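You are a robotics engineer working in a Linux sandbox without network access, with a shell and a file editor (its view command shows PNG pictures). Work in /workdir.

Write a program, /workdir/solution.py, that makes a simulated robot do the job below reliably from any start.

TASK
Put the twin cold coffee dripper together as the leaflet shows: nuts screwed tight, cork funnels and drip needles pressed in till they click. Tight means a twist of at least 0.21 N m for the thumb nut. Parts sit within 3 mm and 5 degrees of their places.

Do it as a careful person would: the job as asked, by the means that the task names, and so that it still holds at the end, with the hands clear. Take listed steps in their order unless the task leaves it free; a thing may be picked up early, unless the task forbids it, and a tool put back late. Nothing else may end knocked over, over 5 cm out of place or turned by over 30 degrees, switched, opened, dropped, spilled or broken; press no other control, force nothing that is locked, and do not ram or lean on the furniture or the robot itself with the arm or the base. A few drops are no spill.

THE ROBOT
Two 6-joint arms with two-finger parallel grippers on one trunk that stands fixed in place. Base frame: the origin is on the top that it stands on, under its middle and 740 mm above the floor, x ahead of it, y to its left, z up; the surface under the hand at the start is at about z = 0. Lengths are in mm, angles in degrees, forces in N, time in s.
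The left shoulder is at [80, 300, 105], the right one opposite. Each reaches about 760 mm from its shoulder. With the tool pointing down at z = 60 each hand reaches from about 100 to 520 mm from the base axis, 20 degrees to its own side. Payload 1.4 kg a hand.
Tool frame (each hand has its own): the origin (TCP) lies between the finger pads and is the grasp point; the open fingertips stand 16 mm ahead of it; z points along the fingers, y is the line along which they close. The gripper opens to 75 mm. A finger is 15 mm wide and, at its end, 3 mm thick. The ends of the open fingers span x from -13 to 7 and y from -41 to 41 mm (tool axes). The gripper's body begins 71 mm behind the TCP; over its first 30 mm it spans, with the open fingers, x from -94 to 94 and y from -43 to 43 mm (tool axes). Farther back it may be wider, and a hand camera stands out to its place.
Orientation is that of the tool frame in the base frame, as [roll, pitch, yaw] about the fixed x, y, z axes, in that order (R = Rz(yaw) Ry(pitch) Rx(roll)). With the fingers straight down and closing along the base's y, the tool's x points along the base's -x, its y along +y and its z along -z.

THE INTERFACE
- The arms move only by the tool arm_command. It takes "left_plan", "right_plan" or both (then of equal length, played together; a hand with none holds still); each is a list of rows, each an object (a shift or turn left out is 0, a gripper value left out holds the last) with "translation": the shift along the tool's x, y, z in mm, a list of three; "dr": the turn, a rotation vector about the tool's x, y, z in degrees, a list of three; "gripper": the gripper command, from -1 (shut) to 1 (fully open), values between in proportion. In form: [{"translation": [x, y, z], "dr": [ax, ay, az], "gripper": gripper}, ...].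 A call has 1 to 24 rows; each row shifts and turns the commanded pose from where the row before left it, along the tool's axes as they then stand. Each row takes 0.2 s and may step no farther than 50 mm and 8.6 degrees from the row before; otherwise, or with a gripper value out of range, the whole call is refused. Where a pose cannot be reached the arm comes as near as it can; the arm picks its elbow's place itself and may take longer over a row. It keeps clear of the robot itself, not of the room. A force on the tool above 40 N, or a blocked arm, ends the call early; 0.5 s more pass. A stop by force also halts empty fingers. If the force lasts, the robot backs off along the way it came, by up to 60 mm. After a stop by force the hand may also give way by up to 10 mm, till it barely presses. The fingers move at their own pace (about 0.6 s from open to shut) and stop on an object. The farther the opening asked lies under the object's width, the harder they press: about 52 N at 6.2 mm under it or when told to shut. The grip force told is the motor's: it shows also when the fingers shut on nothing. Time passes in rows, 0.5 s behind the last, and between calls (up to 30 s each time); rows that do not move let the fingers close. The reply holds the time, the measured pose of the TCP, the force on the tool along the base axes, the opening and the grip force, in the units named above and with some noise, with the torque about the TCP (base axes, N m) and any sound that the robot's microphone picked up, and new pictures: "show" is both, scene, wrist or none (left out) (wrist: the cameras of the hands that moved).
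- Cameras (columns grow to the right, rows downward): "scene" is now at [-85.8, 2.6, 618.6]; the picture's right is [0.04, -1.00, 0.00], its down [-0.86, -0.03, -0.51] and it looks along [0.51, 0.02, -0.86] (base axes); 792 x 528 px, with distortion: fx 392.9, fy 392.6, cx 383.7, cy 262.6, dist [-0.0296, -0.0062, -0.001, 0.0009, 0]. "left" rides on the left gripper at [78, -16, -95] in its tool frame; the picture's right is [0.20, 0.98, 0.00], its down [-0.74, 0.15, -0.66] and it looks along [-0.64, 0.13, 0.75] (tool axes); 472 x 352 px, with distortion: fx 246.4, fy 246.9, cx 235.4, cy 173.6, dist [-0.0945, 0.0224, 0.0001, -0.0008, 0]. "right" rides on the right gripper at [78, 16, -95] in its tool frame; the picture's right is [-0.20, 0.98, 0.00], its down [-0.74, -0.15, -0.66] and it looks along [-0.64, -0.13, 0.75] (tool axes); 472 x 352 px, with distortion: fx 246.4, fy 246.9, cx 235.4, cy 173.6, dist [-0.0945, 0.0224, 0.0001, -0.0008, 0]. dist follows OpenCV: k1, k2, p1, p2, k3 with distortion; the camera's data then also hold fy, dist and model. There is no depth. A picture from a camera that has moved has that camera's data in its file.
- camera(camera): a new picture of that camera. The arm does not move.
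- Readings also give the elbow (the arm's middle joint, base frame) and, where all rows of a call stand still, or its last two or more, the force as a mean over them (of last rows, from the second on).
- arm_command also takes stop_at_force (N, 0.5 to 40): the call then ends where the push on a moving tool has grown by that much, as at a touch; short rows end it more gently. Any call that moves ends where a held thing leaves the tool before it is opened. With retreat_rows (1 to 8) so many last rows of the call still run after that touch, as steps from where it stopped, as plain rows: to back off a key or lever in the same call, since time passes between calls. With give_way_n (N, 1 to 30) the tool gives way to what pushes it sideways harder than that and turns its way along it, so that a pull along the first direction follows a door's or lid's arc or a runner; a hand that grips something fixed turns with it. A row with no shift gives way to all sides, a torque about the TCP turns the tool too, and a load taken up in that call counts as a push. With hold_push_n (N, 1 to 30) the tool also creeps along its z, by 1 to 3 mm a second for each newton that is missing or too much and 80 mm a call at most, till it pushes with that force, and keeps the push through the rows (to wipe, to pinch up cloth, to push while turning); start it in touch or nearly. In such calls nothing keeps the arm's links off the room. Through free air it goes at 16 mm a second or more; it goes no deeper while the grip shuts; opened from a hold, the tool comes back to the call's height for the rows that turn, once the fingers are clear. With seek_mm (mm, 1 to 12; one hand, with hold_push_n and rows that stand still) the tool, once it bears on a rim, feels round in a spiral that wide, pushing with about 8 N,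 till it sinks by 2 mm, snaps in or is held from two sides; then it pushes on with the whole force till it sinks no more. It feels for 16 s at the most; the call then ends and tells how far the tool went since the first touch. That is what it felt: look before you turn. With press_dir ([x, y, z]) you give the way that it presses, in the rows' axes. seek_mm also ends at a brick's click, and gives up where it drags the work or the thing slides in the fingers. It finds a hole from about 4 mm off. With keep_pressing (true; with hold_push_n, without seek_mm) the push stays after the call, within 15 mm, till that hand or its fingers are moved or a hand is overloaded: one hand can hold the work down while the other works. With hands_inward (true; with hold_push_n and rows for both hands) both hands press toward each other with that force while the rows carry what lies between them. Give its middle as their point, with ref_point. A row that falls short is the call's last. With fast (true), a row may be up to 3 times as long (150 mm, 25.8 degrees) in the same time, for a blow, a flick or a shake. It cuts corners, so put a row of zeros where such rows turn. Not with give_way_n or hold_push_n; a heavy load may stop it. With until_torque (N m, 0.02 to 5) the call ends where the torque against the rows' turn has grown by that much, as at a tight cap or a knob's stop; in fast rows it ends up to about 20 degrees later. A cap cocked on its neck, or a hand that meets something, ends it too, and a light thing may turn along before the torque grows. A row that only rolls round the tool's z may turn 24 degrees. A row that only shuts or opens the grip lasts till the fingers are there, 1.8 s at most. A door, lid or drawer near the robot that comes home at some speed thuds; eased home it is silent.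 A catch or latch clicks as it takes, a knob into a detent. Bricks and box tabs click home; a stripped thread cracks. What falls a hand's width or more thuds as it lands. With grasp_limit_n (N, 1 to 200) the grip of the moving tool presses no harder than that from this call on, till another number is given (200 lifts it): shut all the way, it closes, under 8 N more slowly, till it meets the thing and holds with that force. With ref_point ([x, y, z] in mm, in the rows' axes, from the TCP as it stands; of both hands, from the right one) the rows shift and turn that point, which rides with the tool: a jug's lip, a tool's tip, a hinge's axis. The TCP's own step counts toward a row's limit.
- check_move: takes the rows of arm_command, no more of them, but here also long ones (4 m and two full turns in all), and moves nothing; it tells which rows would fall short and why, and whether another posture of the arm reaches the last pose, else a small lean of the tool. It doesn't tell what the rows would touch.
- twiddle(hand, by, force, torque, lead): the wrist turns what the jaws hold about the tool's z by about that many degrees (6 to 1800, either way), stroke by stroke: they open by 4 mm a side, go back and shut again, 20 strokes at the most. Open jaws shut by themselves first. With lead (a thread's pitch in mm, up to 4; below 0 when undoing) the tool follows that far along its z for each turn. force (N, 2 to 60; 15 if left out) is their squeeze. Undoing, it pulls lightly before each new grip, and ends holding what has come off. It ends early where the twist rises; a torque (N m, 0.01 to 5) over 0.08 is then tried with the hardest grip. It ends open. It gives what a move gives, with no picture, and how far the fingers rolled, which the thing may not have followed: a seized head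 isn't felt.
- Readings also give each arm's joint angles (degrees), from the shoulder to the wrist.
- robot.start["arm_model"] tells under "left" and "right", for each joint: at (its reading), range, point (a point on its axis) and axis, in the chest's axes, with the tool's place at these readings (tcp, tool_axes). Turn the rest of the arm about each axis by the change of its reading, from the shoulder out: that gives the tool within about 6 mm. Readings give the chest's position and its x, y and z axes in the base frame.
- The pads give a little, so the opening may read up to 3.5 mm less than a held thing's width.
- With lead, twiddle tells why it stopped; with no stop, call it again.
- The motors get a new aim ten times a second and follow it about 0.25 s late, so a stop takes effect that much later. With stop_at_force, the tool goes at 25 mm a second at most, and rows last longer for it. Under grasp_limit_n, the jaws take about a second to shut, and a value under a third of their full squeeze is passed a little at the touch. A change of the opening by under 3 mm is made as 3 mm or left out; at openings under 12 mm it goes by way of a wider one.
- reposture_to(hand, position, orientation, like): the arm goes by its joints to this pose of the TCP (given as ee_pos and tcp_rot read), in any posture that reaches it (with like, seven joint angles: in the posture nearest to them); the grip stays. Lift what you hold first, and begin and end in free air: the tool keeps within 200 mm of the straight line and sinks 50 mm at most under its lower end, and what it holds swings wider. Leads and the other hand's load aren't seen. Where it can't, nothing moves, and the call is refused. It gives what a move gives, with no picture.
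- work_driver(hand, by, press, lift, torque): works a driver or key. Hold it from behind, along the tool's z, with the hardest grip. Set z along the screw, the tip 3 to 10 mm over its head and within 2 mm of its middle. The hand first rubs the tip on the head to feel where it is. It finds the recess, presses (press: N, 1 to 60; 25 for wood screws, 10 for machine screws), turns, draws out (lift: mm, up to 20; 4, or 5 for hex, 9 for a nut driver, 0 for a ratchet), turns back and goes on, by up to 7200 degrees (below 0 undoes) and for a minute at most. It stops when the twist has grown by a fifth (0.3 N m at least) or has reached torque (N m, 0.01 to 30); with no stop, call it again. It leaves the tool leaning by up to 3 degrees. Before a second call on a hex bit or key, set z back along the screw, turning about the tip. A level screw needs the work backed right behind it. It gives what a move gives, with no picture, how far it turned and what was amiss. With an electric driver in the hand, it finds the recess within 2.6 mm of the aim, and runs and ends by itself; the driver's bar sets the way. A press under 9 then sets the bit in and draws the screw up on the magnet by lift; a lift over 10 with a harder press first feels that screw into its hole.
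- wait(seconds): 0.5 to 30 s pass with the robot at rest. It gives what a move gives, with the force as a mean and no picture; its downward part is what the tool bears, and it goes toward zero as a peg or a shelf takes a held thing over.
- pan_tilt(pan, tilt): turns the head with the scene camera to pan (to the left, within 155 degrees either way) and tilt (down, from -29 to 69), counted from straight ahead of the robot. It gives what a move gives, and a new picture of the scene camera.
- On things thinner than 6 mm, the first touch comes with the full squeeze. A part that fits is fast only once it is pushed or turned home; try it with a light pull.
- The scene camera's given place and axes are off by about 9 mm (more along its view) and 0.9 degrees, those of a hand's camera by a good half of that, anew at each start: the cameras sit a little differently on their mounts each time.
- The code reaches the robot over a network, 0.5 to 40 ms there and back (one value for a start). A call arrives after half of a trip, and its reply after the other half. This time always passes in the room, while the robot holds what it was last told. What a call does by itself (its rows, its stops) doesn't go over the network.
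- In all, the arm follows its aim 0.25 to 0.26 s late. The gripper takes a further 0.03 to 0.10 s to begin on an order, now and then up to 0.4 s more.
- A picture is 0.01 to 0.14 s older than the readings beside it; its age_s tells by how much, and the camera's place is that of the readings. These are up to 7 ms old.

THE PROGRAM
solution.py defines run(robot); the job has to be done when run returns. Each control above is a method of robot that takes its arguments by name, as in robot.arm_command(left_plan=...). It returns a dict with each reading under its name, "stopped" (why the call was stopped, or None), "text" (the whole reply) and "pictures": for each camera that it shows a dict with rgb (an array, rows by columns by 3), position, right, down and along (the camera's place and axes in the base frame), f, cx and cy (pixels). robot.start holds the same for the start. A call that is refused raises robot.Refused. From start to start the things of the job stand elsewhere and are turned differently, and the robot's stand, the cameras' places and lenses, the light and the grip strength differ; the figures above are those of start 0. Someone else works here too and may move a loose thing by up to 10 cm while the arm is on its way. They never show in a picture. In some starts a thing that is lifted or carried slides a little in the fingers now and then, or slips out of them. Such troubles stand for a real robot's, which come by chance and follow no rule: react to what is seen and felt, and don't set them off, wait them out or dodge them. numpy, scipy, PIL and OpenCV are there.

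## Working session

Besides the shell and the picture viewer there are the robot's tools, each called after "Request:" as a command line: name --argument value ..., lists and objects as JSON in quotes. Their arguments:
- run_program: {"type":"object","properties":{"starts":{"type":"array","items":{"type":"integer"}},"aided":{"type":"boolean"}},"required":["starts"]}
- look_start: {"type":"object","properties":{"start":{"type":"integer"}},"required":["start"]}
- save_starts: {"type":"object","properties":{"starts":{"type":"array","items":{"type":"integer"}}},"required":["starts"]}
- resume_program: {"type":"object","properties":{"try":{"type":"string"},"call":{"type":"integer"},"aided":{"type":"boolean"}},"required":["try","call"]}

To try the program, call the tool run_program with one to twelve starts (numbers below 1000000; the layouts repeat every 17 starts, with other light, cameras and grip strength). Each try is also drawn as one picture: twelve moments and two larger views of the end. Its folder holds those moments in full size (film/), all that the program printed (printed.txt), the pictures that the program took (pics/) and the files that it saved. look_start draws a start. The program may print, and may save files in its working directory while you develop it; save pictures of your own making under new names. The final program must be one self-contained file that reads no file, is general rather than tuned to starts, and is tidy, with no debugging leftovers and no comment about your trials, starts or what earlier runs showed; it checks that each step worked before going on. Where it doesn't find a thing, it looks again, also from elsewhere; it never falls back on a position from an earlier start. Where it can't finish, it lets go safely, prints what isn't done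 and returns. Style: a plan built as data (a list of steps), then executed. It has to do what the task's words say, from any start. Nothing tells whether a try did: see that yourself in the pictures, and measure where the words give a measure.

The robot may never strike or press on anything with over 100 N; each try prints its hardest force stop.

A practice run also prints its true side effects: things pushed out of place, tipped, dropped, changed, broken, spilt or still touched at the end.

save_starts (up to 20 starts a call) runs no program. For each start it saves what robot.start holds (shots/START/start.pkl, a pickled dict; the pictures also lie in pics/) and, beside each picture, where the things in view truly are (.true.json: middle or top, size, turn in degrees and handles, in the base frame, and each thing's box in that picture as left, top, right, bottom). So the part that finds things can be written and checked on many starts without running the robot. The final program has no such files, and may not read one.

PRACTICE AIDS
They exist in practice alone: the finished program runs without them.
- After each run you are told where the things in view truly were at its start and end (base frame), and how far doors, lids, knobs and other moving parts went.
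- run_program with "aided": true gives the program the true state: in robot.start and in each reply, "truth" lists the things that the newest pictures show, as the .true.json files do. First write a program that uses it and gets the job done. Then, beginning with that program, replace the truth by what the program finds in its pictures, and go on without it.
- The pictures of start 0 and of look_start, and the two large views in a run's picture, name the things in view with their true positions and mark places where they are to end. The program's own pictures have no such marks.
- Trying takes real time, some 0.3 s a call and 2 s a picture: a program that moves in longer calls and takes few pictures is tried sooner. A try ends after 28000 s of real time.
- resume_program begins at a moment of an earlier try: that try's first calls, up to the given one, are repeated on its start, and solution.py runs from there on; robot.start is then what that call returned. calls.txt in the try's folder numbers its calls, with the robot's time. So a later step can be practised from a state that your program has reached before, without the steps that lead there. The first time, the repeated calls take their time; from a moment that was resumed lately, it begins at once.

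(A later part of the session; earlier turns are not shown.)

```bash
cd /workdir; grep -n "\] \* " src/*.py | grep -v "^src/[abc]" | cut -c1-190; echo; grep -vE '^  #' runs/069_start205/log.txt | grep -vE '^(poise|lower|goal|route|twist|press|STACK)' | head -90 | cut -c1-200
```

```text
src/d_arm.py:142:        return norm((self.give(joints, point)[..., None] * self.jacobian(joints, np.zeros(3))[..., :3]).sum(-2), axis=-1)
src/d_arm.py:198:        return self.send(aims[1:] + [aims[-1]] * rest, {} if opening is None else {0: opening}, **options)
src/e_finding.py:248:    if (fits[1] > fits[0] * [1, 0.8] + [24, 0]).all():
src/f_survey.py:34:    freedoms = [[15, 15] + [2] * (not thing.shape.round) for thing in things] if move_things else []
src/f_survey.py:35:    spreads = [carrier.ERROR_SPREAD for carrier in carriers] + [VIEW_WOBBLE] * len(views) + freedoms
src/f_survey.py:37:    last = [None] * len(spreads)
src/f_survey.py:236:        return [Thing("pump stand", frame.pose)] * any(view.bears_out(frame, self.first_seen) > 0.25 for view in self.overviews)
src/g_grasping.py:96:            high[..., :3, 3] -= back[..., None] * high[..., :3, 2]
src/h_plan.py:70:        self.parts = {key: thing for key, thing in world.fitted.items() if key[1] * step.place >= 0}
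src/i_workplace.py:57:        cameras[:, :3, 3] -= (distance + further)[:, None] * sights
src/j_job.py:172:            as_known = world.review(views[1], [thing] * wary)
src/j_job.py:177:            world.find_missing(views[-1], but=[thing.kind] * world.astray(thing))
src/j_job.py:461:                arm.command([{"dr": spin.tolist()}] * 2, hold_push_n=force, press_dir=(way / norm(way)).tolist())
src/j_job.py:494:            arm.send([arm.aim] * pause + [*aims] + [aims[-1]] * rest, {0: opening}, fast=True)
src/j_job.py:561:        for put_down in [self.put_aside] * 2 + [self.put_straight_down] * 3:

cwd /workdir/runs/069_start205
fixture base [(np.float64(0.826454078329236), array([363.69,  80.49,   0.  ])), (np.float64(0.403428087221303), array([364.  ,  60.89,   0.  ])), (np.float64(0.2316819836537812), array([363.82, 137.45
fixture shelf [(np.float64(0.791617315050792), array([243.37,  78.32,  12.  ])), (np.float64(0.34698975906911034), array([243.75,  14.8 ,  12.  ])), (np.float64(0.2747289451138177), array([241.16, 140
fixture leg rack [(np.float64(0.6390987918147347), array([490.71,  80.  ,   0.  ])), (np.float64(0.3211477605677534), array([488.47, 114.8 ,   0.  ])), (np.float64(0.2560811878722056), array([ 253.7 ,
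fixture needle rack [(np.float64(0.6855872383852126), array([ 231.53, -137.21,    0.  ])), (np.float64(0.17584175418450768), array([ 217.35, -137.72,    0.  ])), (np.float64(0.13162118743871443), arra
found tank [474.91 -68.05   0.  ] 0.77
found tank [492.47 364.16   0.  ] 0.7
found cork [283.25 283.54   0.  ] 0.78
found cork [ 620.69 -209.58    0.  ] 0.75
found filter [ 426.55 -159.64    0.  ] 0.81
found filter [390.98 316.71   0.  ] 0.77
found lid [247.39 468.55   0.  ] 0.85
found lid [ 293.86 -229.79    0.  ] 0.82
found flask [ 132.98 -142.54    0.  ] 0.71
found flask [146.56 189.74   0.  ] 0.71
found cup [ 318.41 -135.49    0.  ] 0.65
found cup [474.94 251.49   0.  ] 0.61
found nut [193.22 259.72   0.  ] 0.91
found nut [198.35 310.68   0.  ] 0.85
stand [ 19.51 430.07] [np.float64(0.43944191519485193), np.float64(0.48489409450898163), np.float64(0.4149957083208736)]
   pic v001_overview.jpg
calibration right 0.77
calibration right 0.87
calibration right 0.8
calibration left 0.86
calibration left 0.85
calibration left 0.86
   pic v002_calibration.jpg
   pic v003_calibration.jpg
   pic v004_calibration.jpg
   pic v005_calibration.jpg
   pic v006_calibration.jpg
   pic v007_calibration.jpg
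stand [ 19.27 429.32] [np.float64(0.45271720878972854), np.float64(0.4783725916844935), np.float64(0.40738480980972847)]
   thing base [370.3   76.05  -0.  ] 0.2
   thing shelf [245.22  75.61  12.  ] 0.1
   thing leg rack [491.31  76.36  -0.  ] 0.2
   thing leg [489.86 126.46   4.  ] 0.0
   thing leg [490.41  26.25   4.  ] 0.3
   thing needle rack [ 230.78 -139.51   -0.  ] 0.2
   thing needle [ 230.78 -111.57    8.  ] 0.5
   thing needle [ 230.86 -167.47    8.  ] 0.5
   thing tank [473.55 -70.16   0.  ] -0.0
   thing tank [491.78 361.62   0.  ] -0.0
   thing cork [283.96 281.9   -0.  ] 0.0
   thing cork [ 619.24 -212.24   -0.  ] -0.0
   thing filter [ 425.41 -161.51   -0.  ] -0.0
   thing filter [391.06 314.88  -0.  ] -0.0
   thing lid [248.32 467.43   0.  ] 0.0
   thing lid [ 292.51 -231.37    0.  ] 0.0
   thing flask [ 131.61 -143.3    -0.  ] 0.0
   thing flask [145.83 188.58  -0.  ] 0.0
   thing cup [ 317.09 -136.79    0.  ] -0.0
   thing cup [475.03 248.61  -0.  ] 0.0
   thing nut [192.94 259.32   0.  ] 0.0
   thing nut [198.95 309.47   0.  ] 0.0
   errors left [ -0.04  -0.31  -0.14  -3.41  -1.27   1.01 -14.51   2.71   0.62  -0.09  -0.35  -0.03  -0.01  -0.     0.02  -0.02  -0.57  -0.47  -0.53]
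   errors right [-0.02  0.23  0.02  3.93 -0.03 -0.79 18.36  1.04  2.14 -0.36 -0.08 -0.01  0.02  0.   -0.02 -0.01  0.82  0.07  0.74]
STEP fit the left flask state_21.pkl sim 74.0 real 106
take flask [ 131.61 -143.3    -0.  ] left 58.84 15.0 -80.0 to [370.16 126.05  19.  ] 0.0
review flask [ 131.61 -143.3    -0.  ] [ 2.51 -5.41  0.  ] 0.53
review cup [ 317.09 -136.79    0.  ] [ 1.5  -1.89  0.  ] 0.51
   pic v008_approach.jpg
review flask [ 134.11 -148.71   -0.  ] [0.65 2.28 0.  ] 0.57
pinpoint [-0.68  2.    1.32]
   pic v009_look.jpg
   truth flask [131.0, -148.0, 36.0] [0.0, 72.0] tilt 0 yaw -85.0 | believed-true [3.08 3.57] 1.3 tilt 0.0
settle [-1.08 -0.89 -2.  ] [0.9, -3.4, 1.6]
settle [-0.45 -0.37 -3.29] [1.1, -5.1, 0.5]
settle [-0.54  0.75 -1.03] [0.4, -3.7, 0.3]
gripped 53.4 [-1.3  -0.16 -0.76 -0.08 -0.02  0.09]
inhand [ 1.79 -0.06 -1.72 -0.19 -2.23 -0.01] 38.46 [-0.42 -0.16  3.51 -0.21 -1.97 -0.01] 42.5
   truth flask [125.0, -116.0, 142.0] [102.0, 183.0] tilt 10 yaw -86.0 | believed-true [3.64 4.98] 5.5 tilt 9.5
   pic v010_inhand.jpg
bring 29.42 -29.85
inhand [ 0.52  0.07  1.71 -0.04 -1.95  0.  ] 51.51 [ 0.2   0.02  2.72 -0.08 -1.79 -0.  ] 52.03
   truth flask [354.0, 129.0, 150.0] [113.0, 186.0] tilt 1 yaw -35.0 | believed-true [0.41 6.2 ] -1.2 tilt 0.7
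   pic v011_inhand.jpg
inhand [ 0.83  0.2   1.63 -0.37 -1.5  -0.01] 57.15 [ 0.46  0.07  2.34 -0.27 -1.67 -0.01] 59.07
   truth flask [369.0, 120.0, 73.0] [37.0, 110.0] tilt 1 yaw -35.0 | believed-true [0.72 5.9 ] -1.5 tilt 0.3
   pic v012_inhand.jpg
locate [ 0.89 -0.49 -0.62  0.   -0.21  0.12] 0.89 {}
   pic v013_seat.jpg
locate [ 0.63  0.45 -0.84 -0.2   0.1   0.03] 0.87 {}
   pic v014_seat.jpg
VERIFY fit the left flask [-0.84  0.23 -0.29  0.32 -0.03  0.  ] 0.49 0.49
   pic v015_verify.jpg
   truth flask [370.0, 120.0, 55.0] [19.0, 91.0] tilt 0 yaw -35.0 | believed-true [0.16 6.05] 0.0 tilt 0.0
STEP fit the right flask state_35.pkl sim 103.8 real 145
take flask [145.83 188.58  -0.  ] left 52.38 8.0 -20.0 to [370.43  26.05  19.  ] 0.0
```

```bash
cd /workdir; show(){ grep -vE '^  #' runs/$1/log.txt | grep -vE '^(poise|lower|goal|route|twist|press|STACK|settle|inhand|locate|   thing|   errors|fixture|calibration|stand|pinpoint|softness|bring|gripped)' | sed -n "/$2/,\$p" | head -$3 | cut -c1-210; }; show 069_start205 'STEP fit the right nut' 70; grep -A3 "take nut" runs/069_start205/log.txt | head -20 | cut -c1-200
```

```text
STEP fit the right nut state_279.pkl sim 647.8 real 918
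   pic v095_changes.jpg
   pic v096_changes.jpg
   pic v097_changes.jpg
search ['nut'] [198.95 309.47  15.  ]
search ['nut'] [250. 260.  15.]
   pic v098_search.jpg
fallen nut [(1.42, array([198.47, 308.19,   8.  ]), 0), (0.75, array([373.99,  77.82,  35.  ]), 0), (0.75, array([379.86,  77.3 ,  35.  ]), 0), (0.74, array([385.03,  75.57,  35.  ]), 0), (0.73, array([198.06, 
stance 0.39 [412.99  86.82  32.  ] [0. 0. 1.]
stance 0.24 [412.99  59.82  36.55] [ 0.98 -0.17  0.  ]
stance 0.23 [373.99  41.82  36.55] [ 0. -1.  0.]
free 0 [361.75  88.18  39.8 ] 90.0 13.2 0 0.06
free 0 [361.23  87.49  40.55] 90.52 17.25 0 0.07
free 0 [361.04  85.41  43.2 ] 119.36 18.17 0 0.07
free 180 [364.3   84.64  42.42] 90.0 16.67 0 0.07
free 180 [375.99  85.63  35.09] 86.48 6.89 0 0.07
free 180 [372.85  85.78  33.74] 53.2 9.88 0 0.04
examined nut [373.99  77.82  39.55] 90.0 [364.3   84.64  42.42] 90.0 0.1
free 0 [424.07  90.07  34.8 ] 0.0 9.82 0 0
free 0 [416.42  91.22  37.09] 6.14 9.0 0 0
free 0 [419.79  93.34  48.88] 15.01 8.88 0 0
examined nut [412.99  86.82  32.  ] 0.0 [424.07  90.07  34.8 ] 0.0 0.15
free 0 [416.21  54.99  37.46] 90.0 1.21 0 0.61
free 0 [413.9   55.19  39.83] 90.53 2.56 0 0.61
free 0 [418.04  95.46  54.91] 126.1 -3.09 0 0.54
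free 180 [410.13  58.89  36.02] 90.0 -0.74 0 0.49
free 180 [404.83  58.19  24.07] 92.73 1.33 0 0.2
free 180 [418.8   93.01  55.09] 88.21 -3.25 0 0.52
examined nut [412.99  59.82  36.55] 90.0 [416.21  54.99  37.46] 90.0 0.18
free 0 [365.29  40.42  35.77] 90.0 5.37 0 0.01
free 0 [369.66  39.71  32.86] 90.08 2.4 0 0.0
free 0 [373.23  38.46  36.61] 89.99 0.0 0 0.0
free 180 [369.94  39.73  36.12] 90.0 4.56 0 0.0
free 180 [372.71  39.25  34.94] 90.08 4.25 0 0.0
free 180 [373.52  38.93  32.58] 90.67 3.6 0 0.0
examined nut [373.99  41.82  36.55] 90.0 [365.29  40.42  35.77] 90.0 0.02
   truth nut [199.0, 304.0, 8.0] [0.0, 16.0] tilt 0 yaw 66.0 | believed-true [ 225.07 -213.93] 26.8 tilt 0.0
   pic v099_identify.jpg
   pic v100_identify.jpg
search ['nut'] [110. 360.  15.]
search ['nut'] [ 30. 420.  15.]
search ['nut'] [ 610. -220.   15.]
   pic v101_search.jpg
fallen nut [(0.75, array([373.99,  77.82,  35.  ]), 0), (0.75, array([379.86,  77.3 ,  35.  ]), 0), (0.74, array([385.03,  75.57,  35.  ]), 0), (0.67, array([561.52,  25.57,   8.  ]), 0), (0.62, array([593.97, 
search ['nut'] [ 150. -140.   15.]
   pic v102_search.jpg
fallen nut [(0.75, array([373.99,  77.82,  35.  ]), 0), (0.75, array([379.86,  77.3 ,  35.  ]), 0), (0.74, array([385.03,  75.57,  35.  ]), 0), (0.67, array([561.52,  25.57,   8.  ]), 0), (0.62, array([593.97, 
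search ['nut'] [510. 200.  15.]
   pic v103_search.jpg
fallen nut [(1.51, array([199.02, 310.75,   8.  ]), 0), (1.49, array([204.11, 309.44,  12.55]), 90), (0.94, array([188.04, 313.02,  12.55]), 90), (0.75, array([373.99,  77.82,  35.  ]), 0), (0.75, array([379.86
search ['nut'] [170. 220.  15.]
   pic v104_search.jpg
fallen nut [(0.75, array([373.99,  77.82,  35.  ]), 0), (0.75, array([379.86,  77.3 ,  35.  ]), 0), (0.74, array([385.03,  75.57,  35.  ]), 0), (0.67, array([561.52,  25.57,   8.  ]), 0), (0.62, array([593.97, 
search ['nut'] [ 370. -140.   15.]
   pic v105_search.jpg
fallen nut [(0.75, array([373.99,  77.82,  35.  ]), 0), (0.75, array([379.86,  77.3 ,  35.  ]), 0), (0.74, array([385.03,  75.57,  35.  ]), 0), (0.67, array([561.52,  25.57,   8.  ]), 0), (0.62, array([593.97, 
search ['nut'] [290. 320.  15.]
   pic v106_search.jpg
fallen nut [(1.27, array([198.94, 310.74,   8.  ]), 0), (0.75, array([373.99,  77.82,  35.  ]), 0), (0.75, array([379.86,  77.3 ,  35.  ]), 0), (0.74, array([385.03,  75.57,  35.  ]), 0), (0.69, array([198.37, 
search ['nut'] [ 130. -320.   15.]
search ['nut'] [490. -20.  15.]
   pic v107_search.jpg
fallen nut [(0.75, array([373.99,  77.82,  35.  ]), 0), (0.75, array([379.86,  77.3 ,  35.  ]), 0), (0.74, array([385.03,  75.57,  35.  ]), 0), (0.67, array([561.52,  25.57,   8.  ]), 0), (0.62, array([593.97, 
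search ['nut'] [-10. 480.  15.]
search ['nut'] [ 30. 400.  15.]
TROUBLE fit the right nut no nut is to be found
FINAL [('shelf', [369.0, 70.0, 131.0], 0), ('leg', [370.0, 185.0, 80.0], 0), ('flask', [370.0, 19.0, 55.0], 0), ('cup', [475.0, 242.0, 34.0], 0), ('filter', [391.0, 309.0, 30.0], 0), ('tank', [492.0, 355.0, 48.
END sim 812.9 real 1113 cpu 88 rss 392
take nut [192.33 261.95   0.  ] left 51.45 16.0 20.0 to [369.99 191.05 142.  ] 0.0
route 1 [-23.05 -35.01 128.79  78.29  -9.59 -43.02]
  #218 arm_command left t=501.3 real=5.7 rows=18 F=[-0.4, -1.2, 1.4] w=46.0 
review nut [192.33 261.95   0.  ] [ 1.22 -2.92 -0.  ] 0.71
```

```bash
cd /workdir; cat src/e_finding.py
```

```text
# ---------------------------------------------------------------------------
# Finding things in a picture by their colour and their edges
# ---------------------------------------------------------------------------
def ring(radius, *heights):
    return np.array([(radius * np.cos(a), radius * np.sin(a), z) for z in heights for a in np.arange(0, 2 * np.pi, 0.9)])


def strips(x, y, z):
    return np.array([(a, b, z) for a in (-x, x) for b in np.linspace(-y, y, 4)], float)


@dataclass(frozen=True)
class Look:
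    """Points on a thing, and the colour that they show in the terms of View.colours()."""
    probes: np.ndarray
    colour: tuple
    spread: tuple
    glint: tuple = None  # a second colour and its spread


BRASS_GLINT = (0.45, 0.08, 0.45), (0.25, 0.12, 0.25)
ROOM_MIRRORED = (-0.45, 0.035, 0.06), (0.25, 0.02, 0.035)
LOOKS = {
    "base": Look(strips(42, 132, 24), (-0.41, -0.01, -0.01), (0.15, 0.03, 0.03)),
    "shelf": Look(strips(24, 122, 10), (-0.38, 0.24, 0.17), (0.25, 0.07, 0.08)),
    "leg rack": Look(strips(28, 25, 18), (-0.20, 0.27, 0.44), (0.30, 0.06, 0.12)),
    "needle rack": Look(strips(9, 38, 24), (-0.17, 0.27, 0.43), (0.30, 0.06, 0.12)),
    "leg": Look(ring(4, 35, 95), (-1.05, 0.32, 0.30), (0.45, 0.09, 0.10)),
    "needle": Look(ring(2, 78), (-0.90, 1.17, 0.14), (0.50, 0.35, 0.20)),
    "tank": Look(ring(18, 25, 75), (-0.75, -0.33, -0.29), (0.35, 0.12, 0.12)),
    "cork": Look(ring(19, 15), (0.07, 0.235, 0.435), (0.25, 0.05, 0.07)),
    "filter": Look(ring(16, 3), (-0.30, 0.23, 0.82), (0.35, 0.07, 0.25), BRASS_GLINT),
    "nut": Look(ring(8, 15), (-0.20, 0.22, 0.87), (0.55, 0.08, 0.22), BRASS_GLINT),
    "lid": Look(ring(19, 15), (-0.88, 0.02, 0.0), (0.35, 0.05, 0.05)),
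    "cup": Look(ring(17, 30, 55), (-0.30, 0.008, 0.01), (0.70, 0.025, 0.035), ROOM_MIRRORED),
    "flask": Look(ring(16, 12, 50), (-0.17, -0.038, 0.03), (0.25, 0.02, 0.025)),
}


def likeness(colours, kind):
    look = LOOKS[kind]
    shades = filter(None, [(look.colour, look.spread), look.glint])
    return np.exp(-0.5 * np.min([(((colours - np.float32(mean)) / np.float32(spread)) ** 2).sum(-1) for mean, spread in shades], 0))


def candidates(view, tint, kind, stance, places, tiles):
    """The best place in each tile of the picture for a thing in one stance, as (score, pose)."""
    probes = apply(stance, LOOKS[kind].probes)
    keep = np.flatnonzero(sum(sample(tint, view.project(places + probe)) for probe in probes[::3]) > 0.25 * len(probes[::3]))
    colour = sample(tint, view.project(places[keep, None] + probes)).mean(1)
    keep, colour = keep[colour > 0.3], colour[colour > 0.3]
    found = []
    for tile in np.unique(tiles[keep]):
        here = tiles[keep] == tile
        spots = places[keep[here]]
        middle = spots.mean(0)
        thing = Thing(kind, shift(*middle) @ stance)
        spacing = max(thing.shape.extent / 14, 4 * norm(middle - view.eye) / view.focal[0])
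        points, directions = thing.edges(view.eye, spacing)
        scores = view.alignment(points + (spots - middle)[:, None], view.normals(points, directions)).mean(1) * np.sqrt(colour[here])
        found.append((scores.max(), shift(*spots[scores.argmax()]) @ stance))
    return found


def overlap(view, thing, others):
    """From 0 to 1, how well a nut's outline matches the patch of brass that shows there. Its edges tell little while it lies."""
    grid = thing.middle + np.mgrid[-24:25:1.2, -24:25:1.2].reshape(2, -1).T @ view.pose[:3, :2].T
    grid = grid[view.unhidden(grid, others)]
    red, green, blue = sample(np.float32(view.rgb), view.project(grid)).T + 6
    brass, inside = (green > 1.35 * blue) & (red > green), thing.hides(2 * grid - view.eye, view.eye, 0)
    if brass.any() and inside.any():
        grid -= np.clip(grid[brass].mean(0) - grid[inside].mean(0), -7, 7)
        inside = thing.hides(2 * grid - view.eye, view.eye, 0)
    return (brass & inside).sum() / max((brass | inside).sum(), 150)


def sheen(cup, eye):
    """Lines along the side of a lying cup that faces the eye. It mirrors the table and has faint edges, but streaks of light run that way."""
    body, (x, y, _) = cup.shape.solids[0], apply(inv(cup.pose), eye)
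    rim = [body.radius * np.array([np.cos(a), np.sin(a)]) for a in np.arctan2(y, x) + np.radians([-40, -13, 13, 40])]
    lines = np.vstack([segment((*point, body.bottom + 2), (*point, body.top - 2), 6) for point in rim])
    return apply(cup.pose, lines[:, :3]), lines[:, 3:] @ cup.pose[:3, :3].T


def gleam(view, cup, others):
    """From -1 to 1, how well the streaks of light in a picture run along a lying cup."""
    points, directions = sheen(cup, view.eye)
    shown = view.unhidden(points, others)
    return (view.alignment(points, view.normals(points, directions)) * shown).sum() / max(shown.sum(), 12)


def credit_for(view, tint, thing, others):
    """From 0 to 1, how well a picture bears a thing out; None if too little of it shows."""
    probes = apply(thing.pose, LOOKS[thing.kind].probes)
    shown = view.unhidden(probes, others)
    if shown.mean() < 0.4 or len(view.visible_edges(thing, others)[0]) < 12:
        return None
    colour = max(sample(tint, view.project(probes[shown])).mean(), 0.12)  # in the hand's shadow the colour tells little
    glass = 0.45 * max(view.tinting(thing, others) - 0.25, 0) if thing.kind == "flask" else 0.0  # its edges may be very faint
    streaks = 0.28 * max(gleam(view, thing, others), 0) if thing.kind == "cup" and abs(thing.pose[Z, Z]) < 0.9 else 0.0
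    outline = overlap(view, thing, others) ** 3 if thing.kind == "nut" and abs(thing.pose[Z, Z]) < 0.5 else 0.0
    return max(view.bears_out(thing, others) * colour ** 0.25 + glass + streaks, outline)


def opaque(things, but=None):
    return [thing for thing in things if thing is not but and not thing.shape.clear]


def refit(view, tint, thing, others, spread=4.0):
    """Move a thing onto its edges, keeping its level, and tell its credit."""
    others, level = opaque(others, thing), thing.foot[2]
    if credit_for(view, tint, thing, others) is None:
        return None
    align([view], [thing], others, shift(*thing.middle), [spread, spread, min(spread * thing.shape.extent / 60, 5), 0, 0, 3 * thing.directed],
          (4, 3, 2, 1.5), search=spread > 4)
    credit, sight = credit_for(view, tint, thing, others), thing.middle - view.eye
    thing.pose = shift(*(level - thing.foot[2]) * np.r_[sight[:2] / min(sight[2], -0.5 * norm(sight)), 1]) @ thing.pose
    return credit


def find(view, colours, kind, stances, wanted, others, most=6):
    """Things of a kind that the picture shows with their middles where wanted() holds, best first, as (credit, thing)."""
    view, tint = view.suited_to(kind), likeness(colours, kind)
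    pixels = view.pixel_grid(2)
    pixels = pixels[sample(cv2.dilate(tint, np.ones((15, 15))), pixels) > 0.2]
    found, levels = [], {}
    for stance in stances if len(pixels) else ():
        middle = apply(stance, LOOKS[kind].probes.mean(0)).round()
        if middle[2] not in levels:
            middles = view.on_level(pixels, middle[2])
            keep = on_table(middles)
            keep[keep] = wanted(middles[keep]) & view.shows(middles[keep])
            levels[middle[2]] = middles[keep], (pixels[keep] // 48) @ [1, 100]
        middles, tiles = levels[middle[2]]
        found += candidates(view, tint, kind, stance, middles - middle, tiles)
    things = []
    for _, pose in sorted(found, key=lambda item: -item[0]):
        if len(things) < most and all(norm(pose[:3, 3] - thing.foot) > 15 for thing in things):
            things.append(Thing(kind, pose))
    return sorted([(refit(view, tint, thing, others) or 0.0, thing) for thing in things], key=lambda item: -item[0])


def pinpoint(views, thing, others):
    """The pose of a thing in terms of the arm that took some pictures of it, whose idea of the table's level may be off."""
    seen = thing.close_up()
    align([view.suited_to(thing.kind) for view in views], [seen], [other for other in others if other is not thing],
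          shift(*thing.middle), [3, 3, 1.2, 0, 0, 2 * thing.directed], (4, 3, 2, 1.5), search=thing.shape.clear)
    DEV("pinpoint", seen.foot - thing.foot)
    return seen.pose


# ---------------------------------------------------------------------------
# Things that have fallen, or have slid between the fingers
# ---------------------------------------------------------------------------
FALLEN_TILTS = {"flask": (90, 180), "cork": (85, 180), "leg": (90,), "nut": (90, 180), "cup": (90, 56, 180), "filter": (107,),
                "tank": (90, 180), "needle": (91.5,), "lid": (85, 180)}
TIPPING_TILTS = {"cork": (85,), "lid": (85,), "nut": (28, 104)}  # let go like this, they tip over towards standing
LYING = 45.0  # the least tilt of a part that lies


def righting_tilts(kind):
    """The tilts at which a fallen part may be left on its way to standing, the nearest to that first."""
    fallen = FALLEN_TILTS.get(kind, ())
    tilts = TIPPING_TILTS.get(kind, fallen[:1]) + (180,) * (180 in fallen)
    return tilts if min(tilts, default=LYING) < LYING else (0, *tilts)


def resting(kind, tilt, yaw, level=0.0):
    """The pose of a thing that rests on a level, with its middle over the origin."""
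    thing = Thing(kind, turn(Z, yaw) @ turn(X, tilt))
    return shift(*-thing.middle[:2], level - apply(thing.pose, thing.shape.surface)[:, 2].min() * (tilt > 0)) @ thing.pose


def all_stances(kind, level):
    """The ways in which a thing may have come to rest."""
    shape = SHAPES[kind]
    step = 5 if shape.extent > 100 else 10
    return ([resting(kind, 0, yaw, level) for yaw in range(0, 1 if shape.round else 180, step)]
            + [resting(kind, tilt, yaw, level) for tilt in FALLEN_TILTS.get(kind, ()) for yaw in range(0, 360 if tilt < 180 else 1, step)])


def likeliest_stances(views, kind, place, levels, others, most=3):
    """A part about a place, in those of its ways to rest on some levels that match several pictures best; as (share of the best match, thing)."""
    steps = np.pad(np.mgrid[-39:40:3.0, -39:40:3.0].reshape(2, -1).T, [(0, 0), (0, 4)])
    tints = [likeness(view.colours(others), kind) for view in views]
    views, found = [view.suited_to(kind) for view in views], []
    for stance in (stance for level in levels for stance in all_stances(kind, level)):
        thing, scores = Thing(kind, shift(*place[:2]) @ stance), 0.0
        for view, tint in zip(views, tints):
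            colour = sample(tint, view.project(apply(thing.pose, LOOKS[kind].probes) + steps[:, None, :3])).mean(1)
            lines = [view.edges(thing, 5)] + ([sheen(thing, view.eye)] if kind == "cup" and abs(stance[Z, Z]) < 0.9 else [])
            points, directions = map(np.vstack, zip(*lines))
            scores += view.rate(points, directions, np.eye(4), steps, 1.2) * np.sqrt(colour / len(points))
        found.append((scores.max(), Thing(kind, shift(*steps[scores.argmax(), :3]) @ thing.pose)))
    found.sort(key=lambda item: -item[0])
    best = []
    for score, thing in found:
        if len(best) < most and all(norm(thing.middle - other.middle) + 40 * norm((thing.pose - other.pose)[:3, Z]) > 18 for _, other in best):
            DEV("stance", score, thing.middle, thing.pose[:3, Z])
            best.append((score / max(found[0][0], 1e-3), thing))
    return best


def stance_by_outline(views, nut, others):
    """A copy of a fallen nut that rests as its outline in some pictures tells."""
    level = apply(nut.pose, nut.shape.surface)[:, 2].min()
    trials = [Thing("nut", shift(*nut.middle[:2]) @ stance) for stance in all_stances("nut", level)]
    return max([nut] + trials, key=lambda trial: np.mean([overlap(view, trial, others) for view in views]) + 0.015 * trial.upright)


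def closed_end(view, thing):
    """Above zero where a glass vessel is more tinted at its foot, as it is by its bottom, than at its mouth."""
    discs = [apply(thing.pose, np.vstack([ring(radius, z) for radius in (5, 10, 15, 19)])) for z in (1, thing.shape.height - 1)]
    if not all(view.shows(disc).mean() > 0.5 for disc in discs):
        return 0.0
    colours, tint = view.colours([])[..., 1:], np.array(LOOKS[thing.kind].colour[1:])
    foot, mouth = (np.median(sample(colours, view.project(disc[view.shows(disc)])) @ tint) / (tint @ tint) for disc in discs)
    return foot - mouth


def fit_freely(views, thing, others):
    """A copy of a thing in the pose that fits some pictures best: tilted as it is thought to be, unless it clearly is not."""
    views, frame, trials = [view.suited_to(thing.kind) for view in views], shift(*thing.middle), []
    for yaw in (0,) if thing.upright else (0, 180):  # a lying thing may be the other way round
        for spread, trust in ([4, 4, 1.5, 0, 0, 4 * thing.directed], 1.08), ([4, 4, 4, 4, 4, 4], 1), ([7, 7, 8, 12, 12, 6], 1):
            trial = thing.close_up(frame @ turn(Z, yaw) @ inv(frame) @ thing.pose)
            align(views, [trial], others, frame, np.minimum(spread, 700 / thing.shape.extent), (4, 3, 2, 1.5), search=True)
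            support = sum(view.support(trial, others) for view in views)
            tint = sum(closed_end(view, trial) for view in views if thing.shape.clear and not thing.upright)
            outline = sum(overlap(view, trial, others) for view in views if thing.kind == "nut" and not thing.upright)
            trials.append((trust * (support + 60) + 40 * tint + 300 * outline, trial))
            DEV("free", yaw, trial.middle, tilt_of(trial.pose), support, tint, outline)
    return Thing(thing.kind, max(trials, key=lambda trial: trial[0])[1].pose)


def correct_way_up(views, thing, others):
    """Take a thing that stands on one end to stand on the other, if some pictures clearly speak for that; tells whether they do."""
    if 180 not in FALLEN_TILTS.get(thing.kind, ()) or abs(thing.pose[Z, Z]) < 0.9:
        return False
    views, others, fits = [view.suited_to(thing.kind) for view in views], [other for other in others if other is not thing], []
    turned = thing.pose @ shift(z=thing.shape.height) @ turn(X, 180)
    for trial in thing.close_up(), thing.close_up(turned):
        align(views, [trial], others, shift(*trial.middle), [3, 3, 1.2, 0, 0, 0], (4, 3, 2, 1.5), search=True)
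        fits.append(np.sum([(view.support(trial, others), view.bears_out(trial, others)) for view in views], 0))
    DEV("way up", tilt_of(thing.pose), *fits)
    if (fits[1] > fits[0] * [1, 0.8] + [24, 0]).all():
        thing.pose = turned
    return thing.pose is turned


def overall_credit(views, thing, others):
    credits = [credit_for(view.suited_to(thing.kind), likeness(view.colours(others), thing.kind), thing, opaque(others)) for view in views]
    return np.mean([credit for credit in credits if credit is not None] or [0.0])


def find_slide(view, thing, pads, others):
    """A copy of a held thing where it would be had it slid down or swung between the pads, and what speaks for that."""
    view, axis, across = view.suited_to(thing.kind), thing.pose[:3, 2], pads[:3, 1]
    frame = shift(*pads[:3, 3])
    frame[:3, :3] = Rotation.from_matrix(np.c_[np.cross(across, axis), across, axis]).as_matrix()
    reach = min(34, thing.shape.height + 6 - (pads[:3, 3] - thing.foot) @ axis)
    steps = np.array([(aside, 0, -down, 0, swing, 0) for aside in (-2, 0, 2) for down in np.arange(-4, max(reach, 4)) for swing in range(-14, 15, 2)])
    rates = view.rate(*thing.edges(view.eye, np.clip(thing.shape.extent / 50, 1.2, 3)), frame, steps, 1.0)

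    def slight(step):
        return (np.abs(step[..., 2]) < 2.8) & (np.abs(step[..., 4]) < 3.5)

    def fitted(choice):
        start = steps[np.where(choice, rates, -np.inf).argmax()]
        choice &= norm((steps - start) / [5, 1, 3, 1, 5, 1], axis=1) > 1
        trial = Thing(thing.kind, frame @ nudge(start) @ inv(frame) @ thing.pose)
        step = start + align([view], [trial], others, frame, [0.6, 0.5, 0.6, 0.5, 1, 0.5], (2, 1.5))
        return view.support(trial, others), step, trial

    steady, others_left = fitted(slight(steps)), ~slight(steps)
    support, step, slid = max((fitted(others_left) for _ in range(3)), key=lambda fit: fit[0])
    DEV("inhand", steady[1], steady[0], step, support)
    return slid, 0.0 if slight(step) else support - steady[0]
```

```bash
cd /workdir; show(){ grep -vE '^  #' runs/$1/log.txt | grep -vE '^(poise|lower|goal|route|twist|press|STACK|settle|inhand|locate|   thing|   errors|fixture|calibration|stand|pinpoint|softness|bring|gripped|free|stance)' | sed -n "/$2/,\$p" | head -$3 | cut -c1-210; }; show 069_start205 'STEP fit the left nut' 14; echo ======; show 069_start206 'NOTE dropped' 62
```

```text
STEP fit the left nut state_217.pkl sim 496.0 real 660
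take nut [192.33 261.95   0.  ] left 51.45 16.0 20.0 to [369.99 191.05 142.  ] 0.0
review nut [192.33 261.95   0.  ] [ 1.22 -2.92 -0.  ] 0.71
   pic v086_approach.jpg
review nut [193.54 259.03   0.  ] [ 0.42 -0.73  0.  ] 0.45
way up 0.0 [87.6   1.59] [73.97  0.57]
   pic v087_look.jpg
   truth nut [199.0, 304.0, 8.0] [0.0, 16.0] tilt 0 yaw 66.0 | believed-true [ -5.69 -45.8 ] 0.8 tilt 0.0
   truth nut [199.0, 304.0, 8.0] [0.0, 16.0] tilt 0 yaw 66.0 | believed-true [-26.54 -53.92] 98.2 tilt 1.1
   pic v088_inhand.jpg
   truth nut [199.0, 304.0, 8.0] [0.0, 16.0] tilt 0 yaw 66.0 | believed-true [ 157.83 -112.76] 184.9 tilt 9.4
   pic v089_inhand.jpg
   truth nut [199.0, 304.0, 8.0] [0.0, 16.0] tilt 0 yaw 66.0 | believed-true [ 168.1  -113.55] 159.9 tilt 0.0
   pic v090_inhand.jpg
======
NOTE dropped cork [  91.85 -136.66   94.94] None
TROUBLE fit the left cork dropped for practice
lost cork [  92.07 -136.23   94.03]
STEP fit the left cork state_90.pkl sim 239.9 real 320
   pic v036_changes.jpg
   pic v037_changes.jpg
   pic v038_changes.jpg
search ['cork'] [  92.1  -136.39   15.  ]
   pic v039_search.jpg
fallen cork [(1.65, array([  92.28, -147.04,    8.  ]), 0), (0.6, array([ 746.61, -238.19,    8.  ]), 0), (0.6, array([ 747.75, -245.54,    8.  ]), 0), (0.6, array([ 749.44, -236.98,    8.  ]), 0), (0.59, array
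search ['cork'] [ 70. 420.  15.]
search ['cork'] [ 690. -220.   15.]
   pic v040_search.jpg
fallen cork [(0.6, array([ 746.61, -238.19,    8.  ]), 0), (0.6, array([ 747.75, -245.54,    8.  ]), 0), (0.6, array([ 749.44, -236.98,    8.  ]), 0), (0.0, array([372.1 , 122.89,  91.5 ]), 0), (0.0, array([372
search ['cork'] [150. 160.  15.]
   pic v041_search.jpg
fallen cork [(0.6, array([ 746.61, -238.19,    8.  ]), 0), (0.6, array([ 747.75, -245.54,    8.  ]), 0), (0.6, array([ 749.44, -236.98,    8.  ]), 0), (0.33, array([166.27, 252.02,  27.23]), 85), (0.22, array([
search ['cork'] [130. 460.  15.]
   pic v042_search.jpg
fallen cork [(0.6, array([ 746.61, -238.19,    8.  ]), 0), (0.6, array([ 747.75, -245.54,    8.  ]), 0), (0.6, array([ 749.44, -236.98,    8.  ]), 0), (0.45, array([166.13, 262.08,  27.23]), 85), (0.22, array([
search ['cork'] [610. 480.  15.]
search ['cork'] [550. 140.  15.]
   pic v043_search.jpg
fallen cork [(0.6, array([ 746.61, -238.19,    8.  ]), 0), (0.6, array([ 747.75, -245.54,    8.  ]), 0), (0.6, array([ 749.44, -236.98,    8.  ]), 0), (0.49, array([175.24, 247.19,  27.23]), 85), (0.34, array([
search ['cork'] [ 530. -220.   15.]
   pic v044_search.jpg
fallen cork [(0.6, array([ 746.61, -238.19,    8.  ]), 0), (0.6, array([ 747.75, -245.54,    8.  ]), 0), (0.6, array([ 749.44, -236.98,    8.  ]), 0), (0.0, array([372.1 , 122.89,  91.5 ]), 0), (0.0, array([372
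search ['cork'] [110. -40.  15.]
   pic v045_search.jpg
fallen cork [(1.07, array([  91.  , -147.69,    8.  ]), 0), (0.6, array([ 746.61, -238.19,    8.  ]), 0), (0.6, array([ 747.75, -245.54,    8.  ]), 0), (0.6, array([ 749.44, -236.98,    8.  ]), 0), (0.25, array
search ['cork'] [ 170. -180.   15.]
   pic v046_search.jpg
fallen cork [(1.46, array([  94.24, -145.64,    8.  ]), 0), (0.77, array([  90.56, -144.67,    8.  ]), 180), (0.6, array([ 746.61, -238.19,    8.  ]), 0), (0.6, array([ 747.75, -245.54,    8.  ]), 0), (0.6, arr
search ['cork'] [390. 420.  15.]
   pic v047_search.jpg
fallen cork [(0.6, array([ 746.61, -238.19,    8.  ]), 0), (0.6, array([ 747.75, -245.54,    8.  ]), 0), (0.6, array([ 749.44, -236.98,    8.  ]), 0), (0.0, array([372.1 , 122.89,  91.5 ]), 0), (0.0, array([372
search ['cork'] [690. 400.  15.]
search ['cork'] [ 10. 480.  15.]
   pic v048_search.jpg
fallen cork [(0.6, array([ 746.61, -238.19,    8.  ]), 0), (0.6, array([ 747.75, -245.54,    8.  ]), 0), (0.6, array([ 749.44, -236.98,    8.  ]), 0), (0.27, array([152.82, 272.24,  27.23]), 85), (0.23, array([
search ['cork'] [610. 480.  15.]
take cork [167.71 248.67  -0.  ] left 46.73 10.0 10.0 to [372.1  122.89  88.5 ] 0.0
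review cork [167.71 248.67  -0.  ] [0.16 0.61 0.  ] 0.91
review lid [274.12 302.57  -0.  ] [ 0.78 -0.7   0.  ] 0.86
   pic v049_approach.jpg
review cork [167.87 249.28  -0.  ] [-0.08 -0.26  0.  ] 0.7
way up 0.0 [135.     1.84] [147.03   0.94]
   pic v050_look.jpg
   truth cork [166.0, 247.0, 8.0] [0.0, 16.0] tilt 0 yaw -10.0 | believed-true [2.29 2.24] -0.7 tilt 0.0
   truth cork [151.0, 245.0, 107.0] [98.0, 115.0] tilt 1 yaw -10.0 | believed-true [2.48 1.33] 0.1 tilt 0.5
   pic v051_inhand.jpg
   truth cork [365.0, 128.0, 134.0] [126.0, 143.0] tilt 1 yaw -48.0 | believed-true [1.87 0.08] -1.3 tilt 0.5
   pic v052_inhand.jpg
   truth cork [372.0, 123.0, 115.0] [106.0, 123.0] tilt 1 yaw -48.0 | believed-true [1.68 0.82] -1.3 tilt 0.5
   pic v053_inhand.jpg
   pic v054_seat.jpg
   pic v055_seat.jpg
VERIFY fit the left cork [ 0.53  0.18  0.16 -0.31 -0.07  0.  ] 0.89 0.89
   pic v056_verify.jpg
   truth cork [371.0, 120.0, 93.0] [85.0, 101.0] tilt 0 yaw -49.0 | believed-true [1.1  2.89] -0.0 tilt 0.0
STEP press the left cork state_138.pkl sim 419.4 real 526
   pic v057_seat.jpg
```

```bash
cd /workdir; cat dev/st.py; sed -n 1,60p /tmp/t3.py; sed -n '/^ROBOT_BODY/,/^class Arm/p' src/d_arm.py | head -40;  sed -n '/^class Clearance/,$p' src/d_arm.py
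```

```text
exec(open('/workdir/dev/inhand_data.py').read().split("if __name__")[0])
def load(f):
    job,step=Upk(open('/workdir/runs/'+f,'rb')).load();job.world.clutter.field=job.world.clutter.field.astype(float);job.world.__dict__.setdefault('searched',True);job.world.__dict__.setdefault('changes',None);job.world.clutter.__dict__.setdefault('furniture',[]);job.__dict__.setdefault('slides',[]);job.world.__dict__.setdefault('lost_kinds',set());job.world.__dict__.setdefault('surveyed',{t.kind:t.pose for t in job.world.first_seen})
    for a in job.arms: a.__dict__.setdefault('hold',a.load and HOLDS[a.load.kind])
    return job,step
def states(run): return sorted([f.split('runs/')[1] for f in glob.glob(f'/workdir/runs/{run}/state_*.pkl')],key=lambda f:int(f.split('_')[-1][:-4]))
RUNS=[f'039_start{k}' for k in (1,3,4,6,7)]+[f'043_start{k}' for k in (0,2,5,8,9,10,11,12,13,14,15,16)]
def view_of(run,jpg,job,opening=46.):
    png=original('/workdir/runs/'+run,jpg);p=picture(png);arm=next(a for a in job.arms if a.name in png)
    told=shift(*p['position']);told[:3,:3]=Rotation.from_matrix(np.c_[p['right'],p['down'],p['along']]).as_matrix()
    nominal=np.diag([1.0,arm.side,1.0,1.0])@CAMERA_MOUNT@np.diag([arm.side,1.0,1.0,1.0])
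    arm.joints=inverse_kinematics(told@inv(nominal),arm.side,np.inf);arm.opening=opening
    return arm.view({'pictures':{arm.name:p}})
exec(open('/workdir/dev/st.py').read())
def hand_view(png,job,opening=75.):
    p=picture(png);arm=next(a for a in job.arms if a.name in png)
    told=shift(*p['position']);told[:3,:3]=Rotation.from_matrix(np.c_[p['right'],p['down'],p['along']]).as_matrix()
    nominal=np.diag([1.0,arm.side,1.0,1.0])@CAMERA_MOUNT@np.diag([arm.side,1.0,1.0,1.0])
    arm.joints=inverse_kinematics(told@inv(nominal),arm.side,np.inf);arm.opening=opening
    return arm.view({'pictures':{arm.name:p}})
def state_at(run,text):
    l=[l for l in open(f'/workdir/runs/{run}/log.txt') if l.startswith('STEP '+text)][0]
    return load(run+'/'+l.split()[-5])
if __name__=='__main__' and len(sys.argv)==1:
  ims=[]
  for run,src,near,pics in(('067_start95','066_start95',(382,-276),['400_right','415_right']),('067_start98','066_start98',(421,526),['353_left','354_left','357_left','359_left','364_left'])):
    job,step=state_at(run,'fit the left cup');w=job.world
    cup=min(w.of_kind('cup'),key=lambda t:norm(t.foot[:2]-near));w.lose(cup)
    for p in pics:
        v=hand_view(f'/workdir/runs/{src}/pics/{p}.png',job)
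        F=w.find_fallen(v,'cup');print(p,[(round(float(c),2),t.middle.round().tolist(),round(tilt_of(t.pose))) for c,t in F[:4]])
        im=draw(v,[t for c,t in F[:3]],w.things);cv2.imwrite(f'/tmp/f_{p}.png',im[...,::-1])
        tint=likeness(v.colours(w.things),'cup');cv2.imwrite(f'/tmp/t_{p}.png',cv2.resize(np.uint8(255*tint),None,fx=2,fy=2))
ROBOT_BODY = [Thing("mast", standing(-40, 0), Shape([Round(52, 0, 700)]))] + [
    Thing("arm foot", standing(60, side * ARM_SPACING), Shape([Round(50, 0, 130), Block(36, 100, 0, 6)])) for side in (1, -1)]
KEEP_OUT = [Thing("mast", standing(-20, 0), Shape([Round(60, 0, 700)]))] + [  # the body as the robot guards it
    Thing("arm foot", standing(66, side * ARM_SPACING), Shape([Round(56, 0, 110), Block(43, 118, 0, 58)])) for side in (1, -1)]
PARKED = {side: np.array([135.0 * side, 20.0, 55.0, 75.0, 0.0, 0.0]) for side in (1, -1)}
PARKED_ARMS = {side: Thing("upper arm", link_poses(PARKED[side], side)[1], Shape([Round(48, 0, 290)])) for side in (1, -1)}
SELF_GAP = 8.0  # the robot refuses to come nearer than this to its own upper arm
CLOSE_BONUS = 8.0
THINGS, BODY, CLUTTER, HAND_HEIGHT, LOAD_HEIGHT, SHUNNED = range(6)  # the gaps that a Clearance tells
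TRAVEL_ROOM = np.array([28.0, 22.0, 28.0, 112.0, 112.0, 22.0])  # high enough to pass over any loose part


def gaps(points, radii, obstacles):
    """For each of a stack of point sets, the smallest gap to the obstacles, up to 60 mm."""
    gap = np.full(len(points), 60.0)
    for thing in obstacles:
        near = thing.near(points, 60 + radii)
        if near.any():
            distance = np.full(near.shape, np.inf)
            distance[near] = thing.distance(points[near])
            gap = np.minimum(gap, (distance - radii).min(1))
    return gap


def carried(links, *parts):
    """Middles and radii of the balls that ride on the given links, for a stack of postures."""
    points = [balls[:, :3] @ links[link][:, :3, :3].transpose(0, 2, 1) + links[link][:, None, :3, 3] for link, balls in parts]
    return np.concatenate(points, 1), np.concatenate([balls[:, 3] for link, balls in parts])


def lowest(points, radii):
    return (points[..., 2] - radii).min(1)


class Clearance:
    """Tells how far an arm in given postures, with what it carries, stays from everything else.

    The hand is meant to come close to the things in `close`, so its gaps to those count for more.
    The cargo, given as points in the tool frame, is not checked against its mates.
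    """
class Clearance:
    """Tells how far an arm in given postures, with what it carries, stays from everything else.

    The hand is meant to come close to the things in `close`, so its gaps to those count for more.
    The cargo, given as points in the tool frame, is not checked against its mates.
    """

    def __init__(self, arm, obstacles, clutter, opening, cargo=None, close=(), mates=()):
        self.arm, self.clutter, self.close, self.mates = arm, [clutter], list(close), mates
        self.obstacles = [thing for thing in obstacles if thing not in close and thing is not arm.load] + clutter.furniture
        self.hand, self.held = (6, arm.hand_balls(opening)), [] if cargo is None else [(6, np.c_[cargo, np.zeros(len(cargo))])]
        self.upper_end = (1, np.array(LINK_BALLS[1][2:], float))
        self.limbs = [(link, np.array(balls, float)) for link, balls in LINK_BALLS.items() if link > 1]

    def __call__(self, joints):
        flat = np.reshape(joints, (-1, 6))
        usable = joint_margin(flat) > -1
        found = np.full((len(flat), len(TRAVEL_ROOM)), -999.0)
        if usable.any():
            found[usable] = self.smallest_gaps(flat[usable])
        return found.reshape(np.shape(joints)[:-1] + found.shape[1:])

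    def smallest_gaps(self, joints):
        links = self.arm.links(joints)
        arm, hand, front = carried(links, self.upper_end, *self.limbs), carried(links, self.hand), carried(links, self.hand, *self.held)
        things = [gaps(*hand, self.obstacles), gaps(*hand, self.close) + CLOSE_BONUS, gaps(*arm, self.obstacles + self.close)]
        if self.held:
            things.append(gaps(*carried(links, *self.held), [thing for thing in self.obstacles + self.close if thing not in self.mates]))
        shunned = np.min([np.full(len(joints), 60.0)] + [travel(joints, posture) / 2 - 15 for posture in self.arm.shunned], 0)
        return np.c_[np.min(things, 0), self.guarded_gaps(joints), np.minimum(gaps(*front, self.clutter), gaps(*arm, self.clutter)),
                     np.minimum(lowest(*hand), lowest(*carried(links, *self.limbs))), lowest(*front), shunned]

    def guarded_gaps(self, joints):
        """The gaps to the robot itself, which it reckons from the readings of the joints."""
        links, body = link_poses(joints, self.arm.side), KEEP_OUT + [PARKED_ARMS[-self.arm.side]]
        front = carried(links, self.hand, *self.held)
        along, offset = links[1][:, None, :3, 2], front[0] - links[1][:, None, :3, 3]
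        beside = offset - along * np.clip((offset * along).sum(-1, keepdims=True), 0, LINKS[2][2, 3])
        return np.min([(norm(beside, axis=-1) - front[1]).min(1) - LINK_BALLS[1][0][3] - SELF_GAP, gaps(*front, body),
                       gaps(*carried(links, *self.limbs), body), gaps(*carried(links, self.upper_end), KEEP_OUT[:1])], 0)


def travel(a, b):
    return norm((np.asarray(a) - b) * JOINT_LEVER, axis=-1)


def find_route(start, goal, clearance, room=TRAVEL_ROOM):
    """Waypoints from one posture to another that keep room around the arm, less near both ends."""
    start_gaps, goal_gaps = clearance(np.array([start, goal])) - 1.5

    def roomy(path):
        near_ends = np.minimum(start_gaps + 0.12 * travel(path, start)[:, None], goal_gaps + 0.12 * travel(path, goal)[:, None])
        return (clearance(path) >= np.minimum(room, near_ends)).all()

    def free(a, b):
        path = np.linspace(a, b, int(travel(a, b) / 14) + 3)
        return all(roomy(path[k::3]) for k in range(3))

    if free(start, goal):
        return [goal]
    random = np.random.default_rng(0)
    raised = [np.r_[end[0], TRAVEL_POSTURE[1:]] for end in (start, goal)]
    vias = [end + share * (high - end) for share in (0.25, 0.5, 1.0) for end, high in zip((start, goal), raised)]
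    vias[4:4] = [(start + goal) / 2 + share * ((raised[0] + raised[1]) - (start + goal)) / 2 for share in (0.3, 0.6)]
    trees = [[[start]], [[goal]]]
    for attempt in range(250):
        if attempt < len(vias):
            via = vias[attempt]
        else:
            ends = random.permutation([start, goal, *raised])
            via = ends[0] + random.uniform(0, 0.7) * (ends[1] - ends[0]) + random.normal(0, [12, 10, 10, 12, 10, 15])
        if not roomy(via[None]):
            continue
        branches = []
        for tree in trees:
            nearest = sorted(tree, key=lambda branch: travel(branch[-1], via) + 40 * len(branch))[:3]
            branch = next((branch for branch in nearest if free(branch[-1], via)), None)
            if branch:
                tree.append(branch + [via])
                branches.append(branch)
        if len(branches) == 2:
            return (branches[0] + [via] + branches[1][::-1])[1:]
    if room[THINGS] > 15:
        return find_route(start, goal, clearance, room - 9)
    raise Trouble("there is no free way for the arm")
```

```bash
cd /workdir; show(){ grep -vE '^  #' runs/$1/log.txt | grep -vE '^(poise|lower|goal|route|twist|press|STACK|settle|inhand|locate|   thing|   errors|fixture|calibration|stand|pinpoint|softness|bring|gripped|free|stance)' | sed -n "/$2/,\$p" | head -$3 | cut -c1-210; }; show 069_start205 'STEP fit the right flask' 42
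```

```text
STEP fit the right flask state_35.pkl sim 103.8 real 145
take flask [145.83 188.58  -0.  ] left 52.38 8.0 -20.0 to [370.43  26.05  19.  ] 0.0
review flask [145.83 188.58  -0.  ] [ 0.6  1.8 -0. ] 0.55
review cork [283.96 281.9   -0.  ] [-1.4   2.76 -0.  ] 0.73
review nut [192.94 259.32   0.  ] [-0.61  2.62  0.  ] 0.69
review nut [198.95 309.47   0.  ] [0.06 3.14 0.  ] 0.12
lost nut [198.95 309.47   0.  ]
   pic v016_approach.jpg
TROUBLE fit the right flask can't multiply sequence by non-int of type 'numpy.bool' CRASH Traceback (most recent call last):
  File "solution.py", line 2692, in attempt
    return getattr(self, step.action)(step)
           ~~~~~~~~~~~~~~~~~~~~~~~~~~^^^^^^
  File "solution.py", line 2462, in fit
    self.fetch(step)
    ~~~~~~~~~~^^^^^^
  File "solution.py", line 2263, in fetch
    if self.take(carry, wary=attempt < 3):
       ~~~~~~~~~^^^^^^^^^^^^^^^^^^^^^^^^^
  File "solution.py", line 2316, in take
    world.find_missing(views[-1], but=[thing.kind] * world.astray(thing))
                                      ~~~~~~~~~~~~~^~~~~~~~~~~~~~~~~~~~~
TypeError: can't multiply sequence by non-int of type 'numpy.bool'

STEP fit the right flask state_38.pkl sim 109.3 real 151
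   pic v017_changes.jpg
   pic v018_changes.jpg
   pic v019_changes.jpg
search ['nut'] [198.95 309.47  15.  ]
   pic v020_search.jpg
fallen nut [(0.0, array([369.99, 191.05, 144.  ]), 0), (0.0, array([370.6 , -38.94, 144.  ]), 0)]
search ['nut'] [ 50. 420.  15.]
search ['nut'] [ 150. -160.   15.]
   pic v021_search.jpg
fallen nut [(0.0, array([369.99, 191.05, 144.  ]), 0), (0.0, array([367.02, -38.36, 144.  ]), 0)]
search ['nut'] [130. 380.  15.]
search ['nut'] [110. 460.  15.]
search ['nut'] [530. 260.  15.]
   pic v022_search.jpg
fallen nut [(0.16, array([410.84, 330.27,  12.55]), 90), (0.11, array([402.02, 322.83,  12.55]), 90), (0.0, array([369.99, 191.05, 144.  ]), 0), (0.0, array([370.6 , -38.94, 144.  ]), 0)]
search ['nut'] [-10. 460.  15.]
search ['nut'] [ 10. 360.  15.]
search ['nut'] [ 370. -140.   15.]
```

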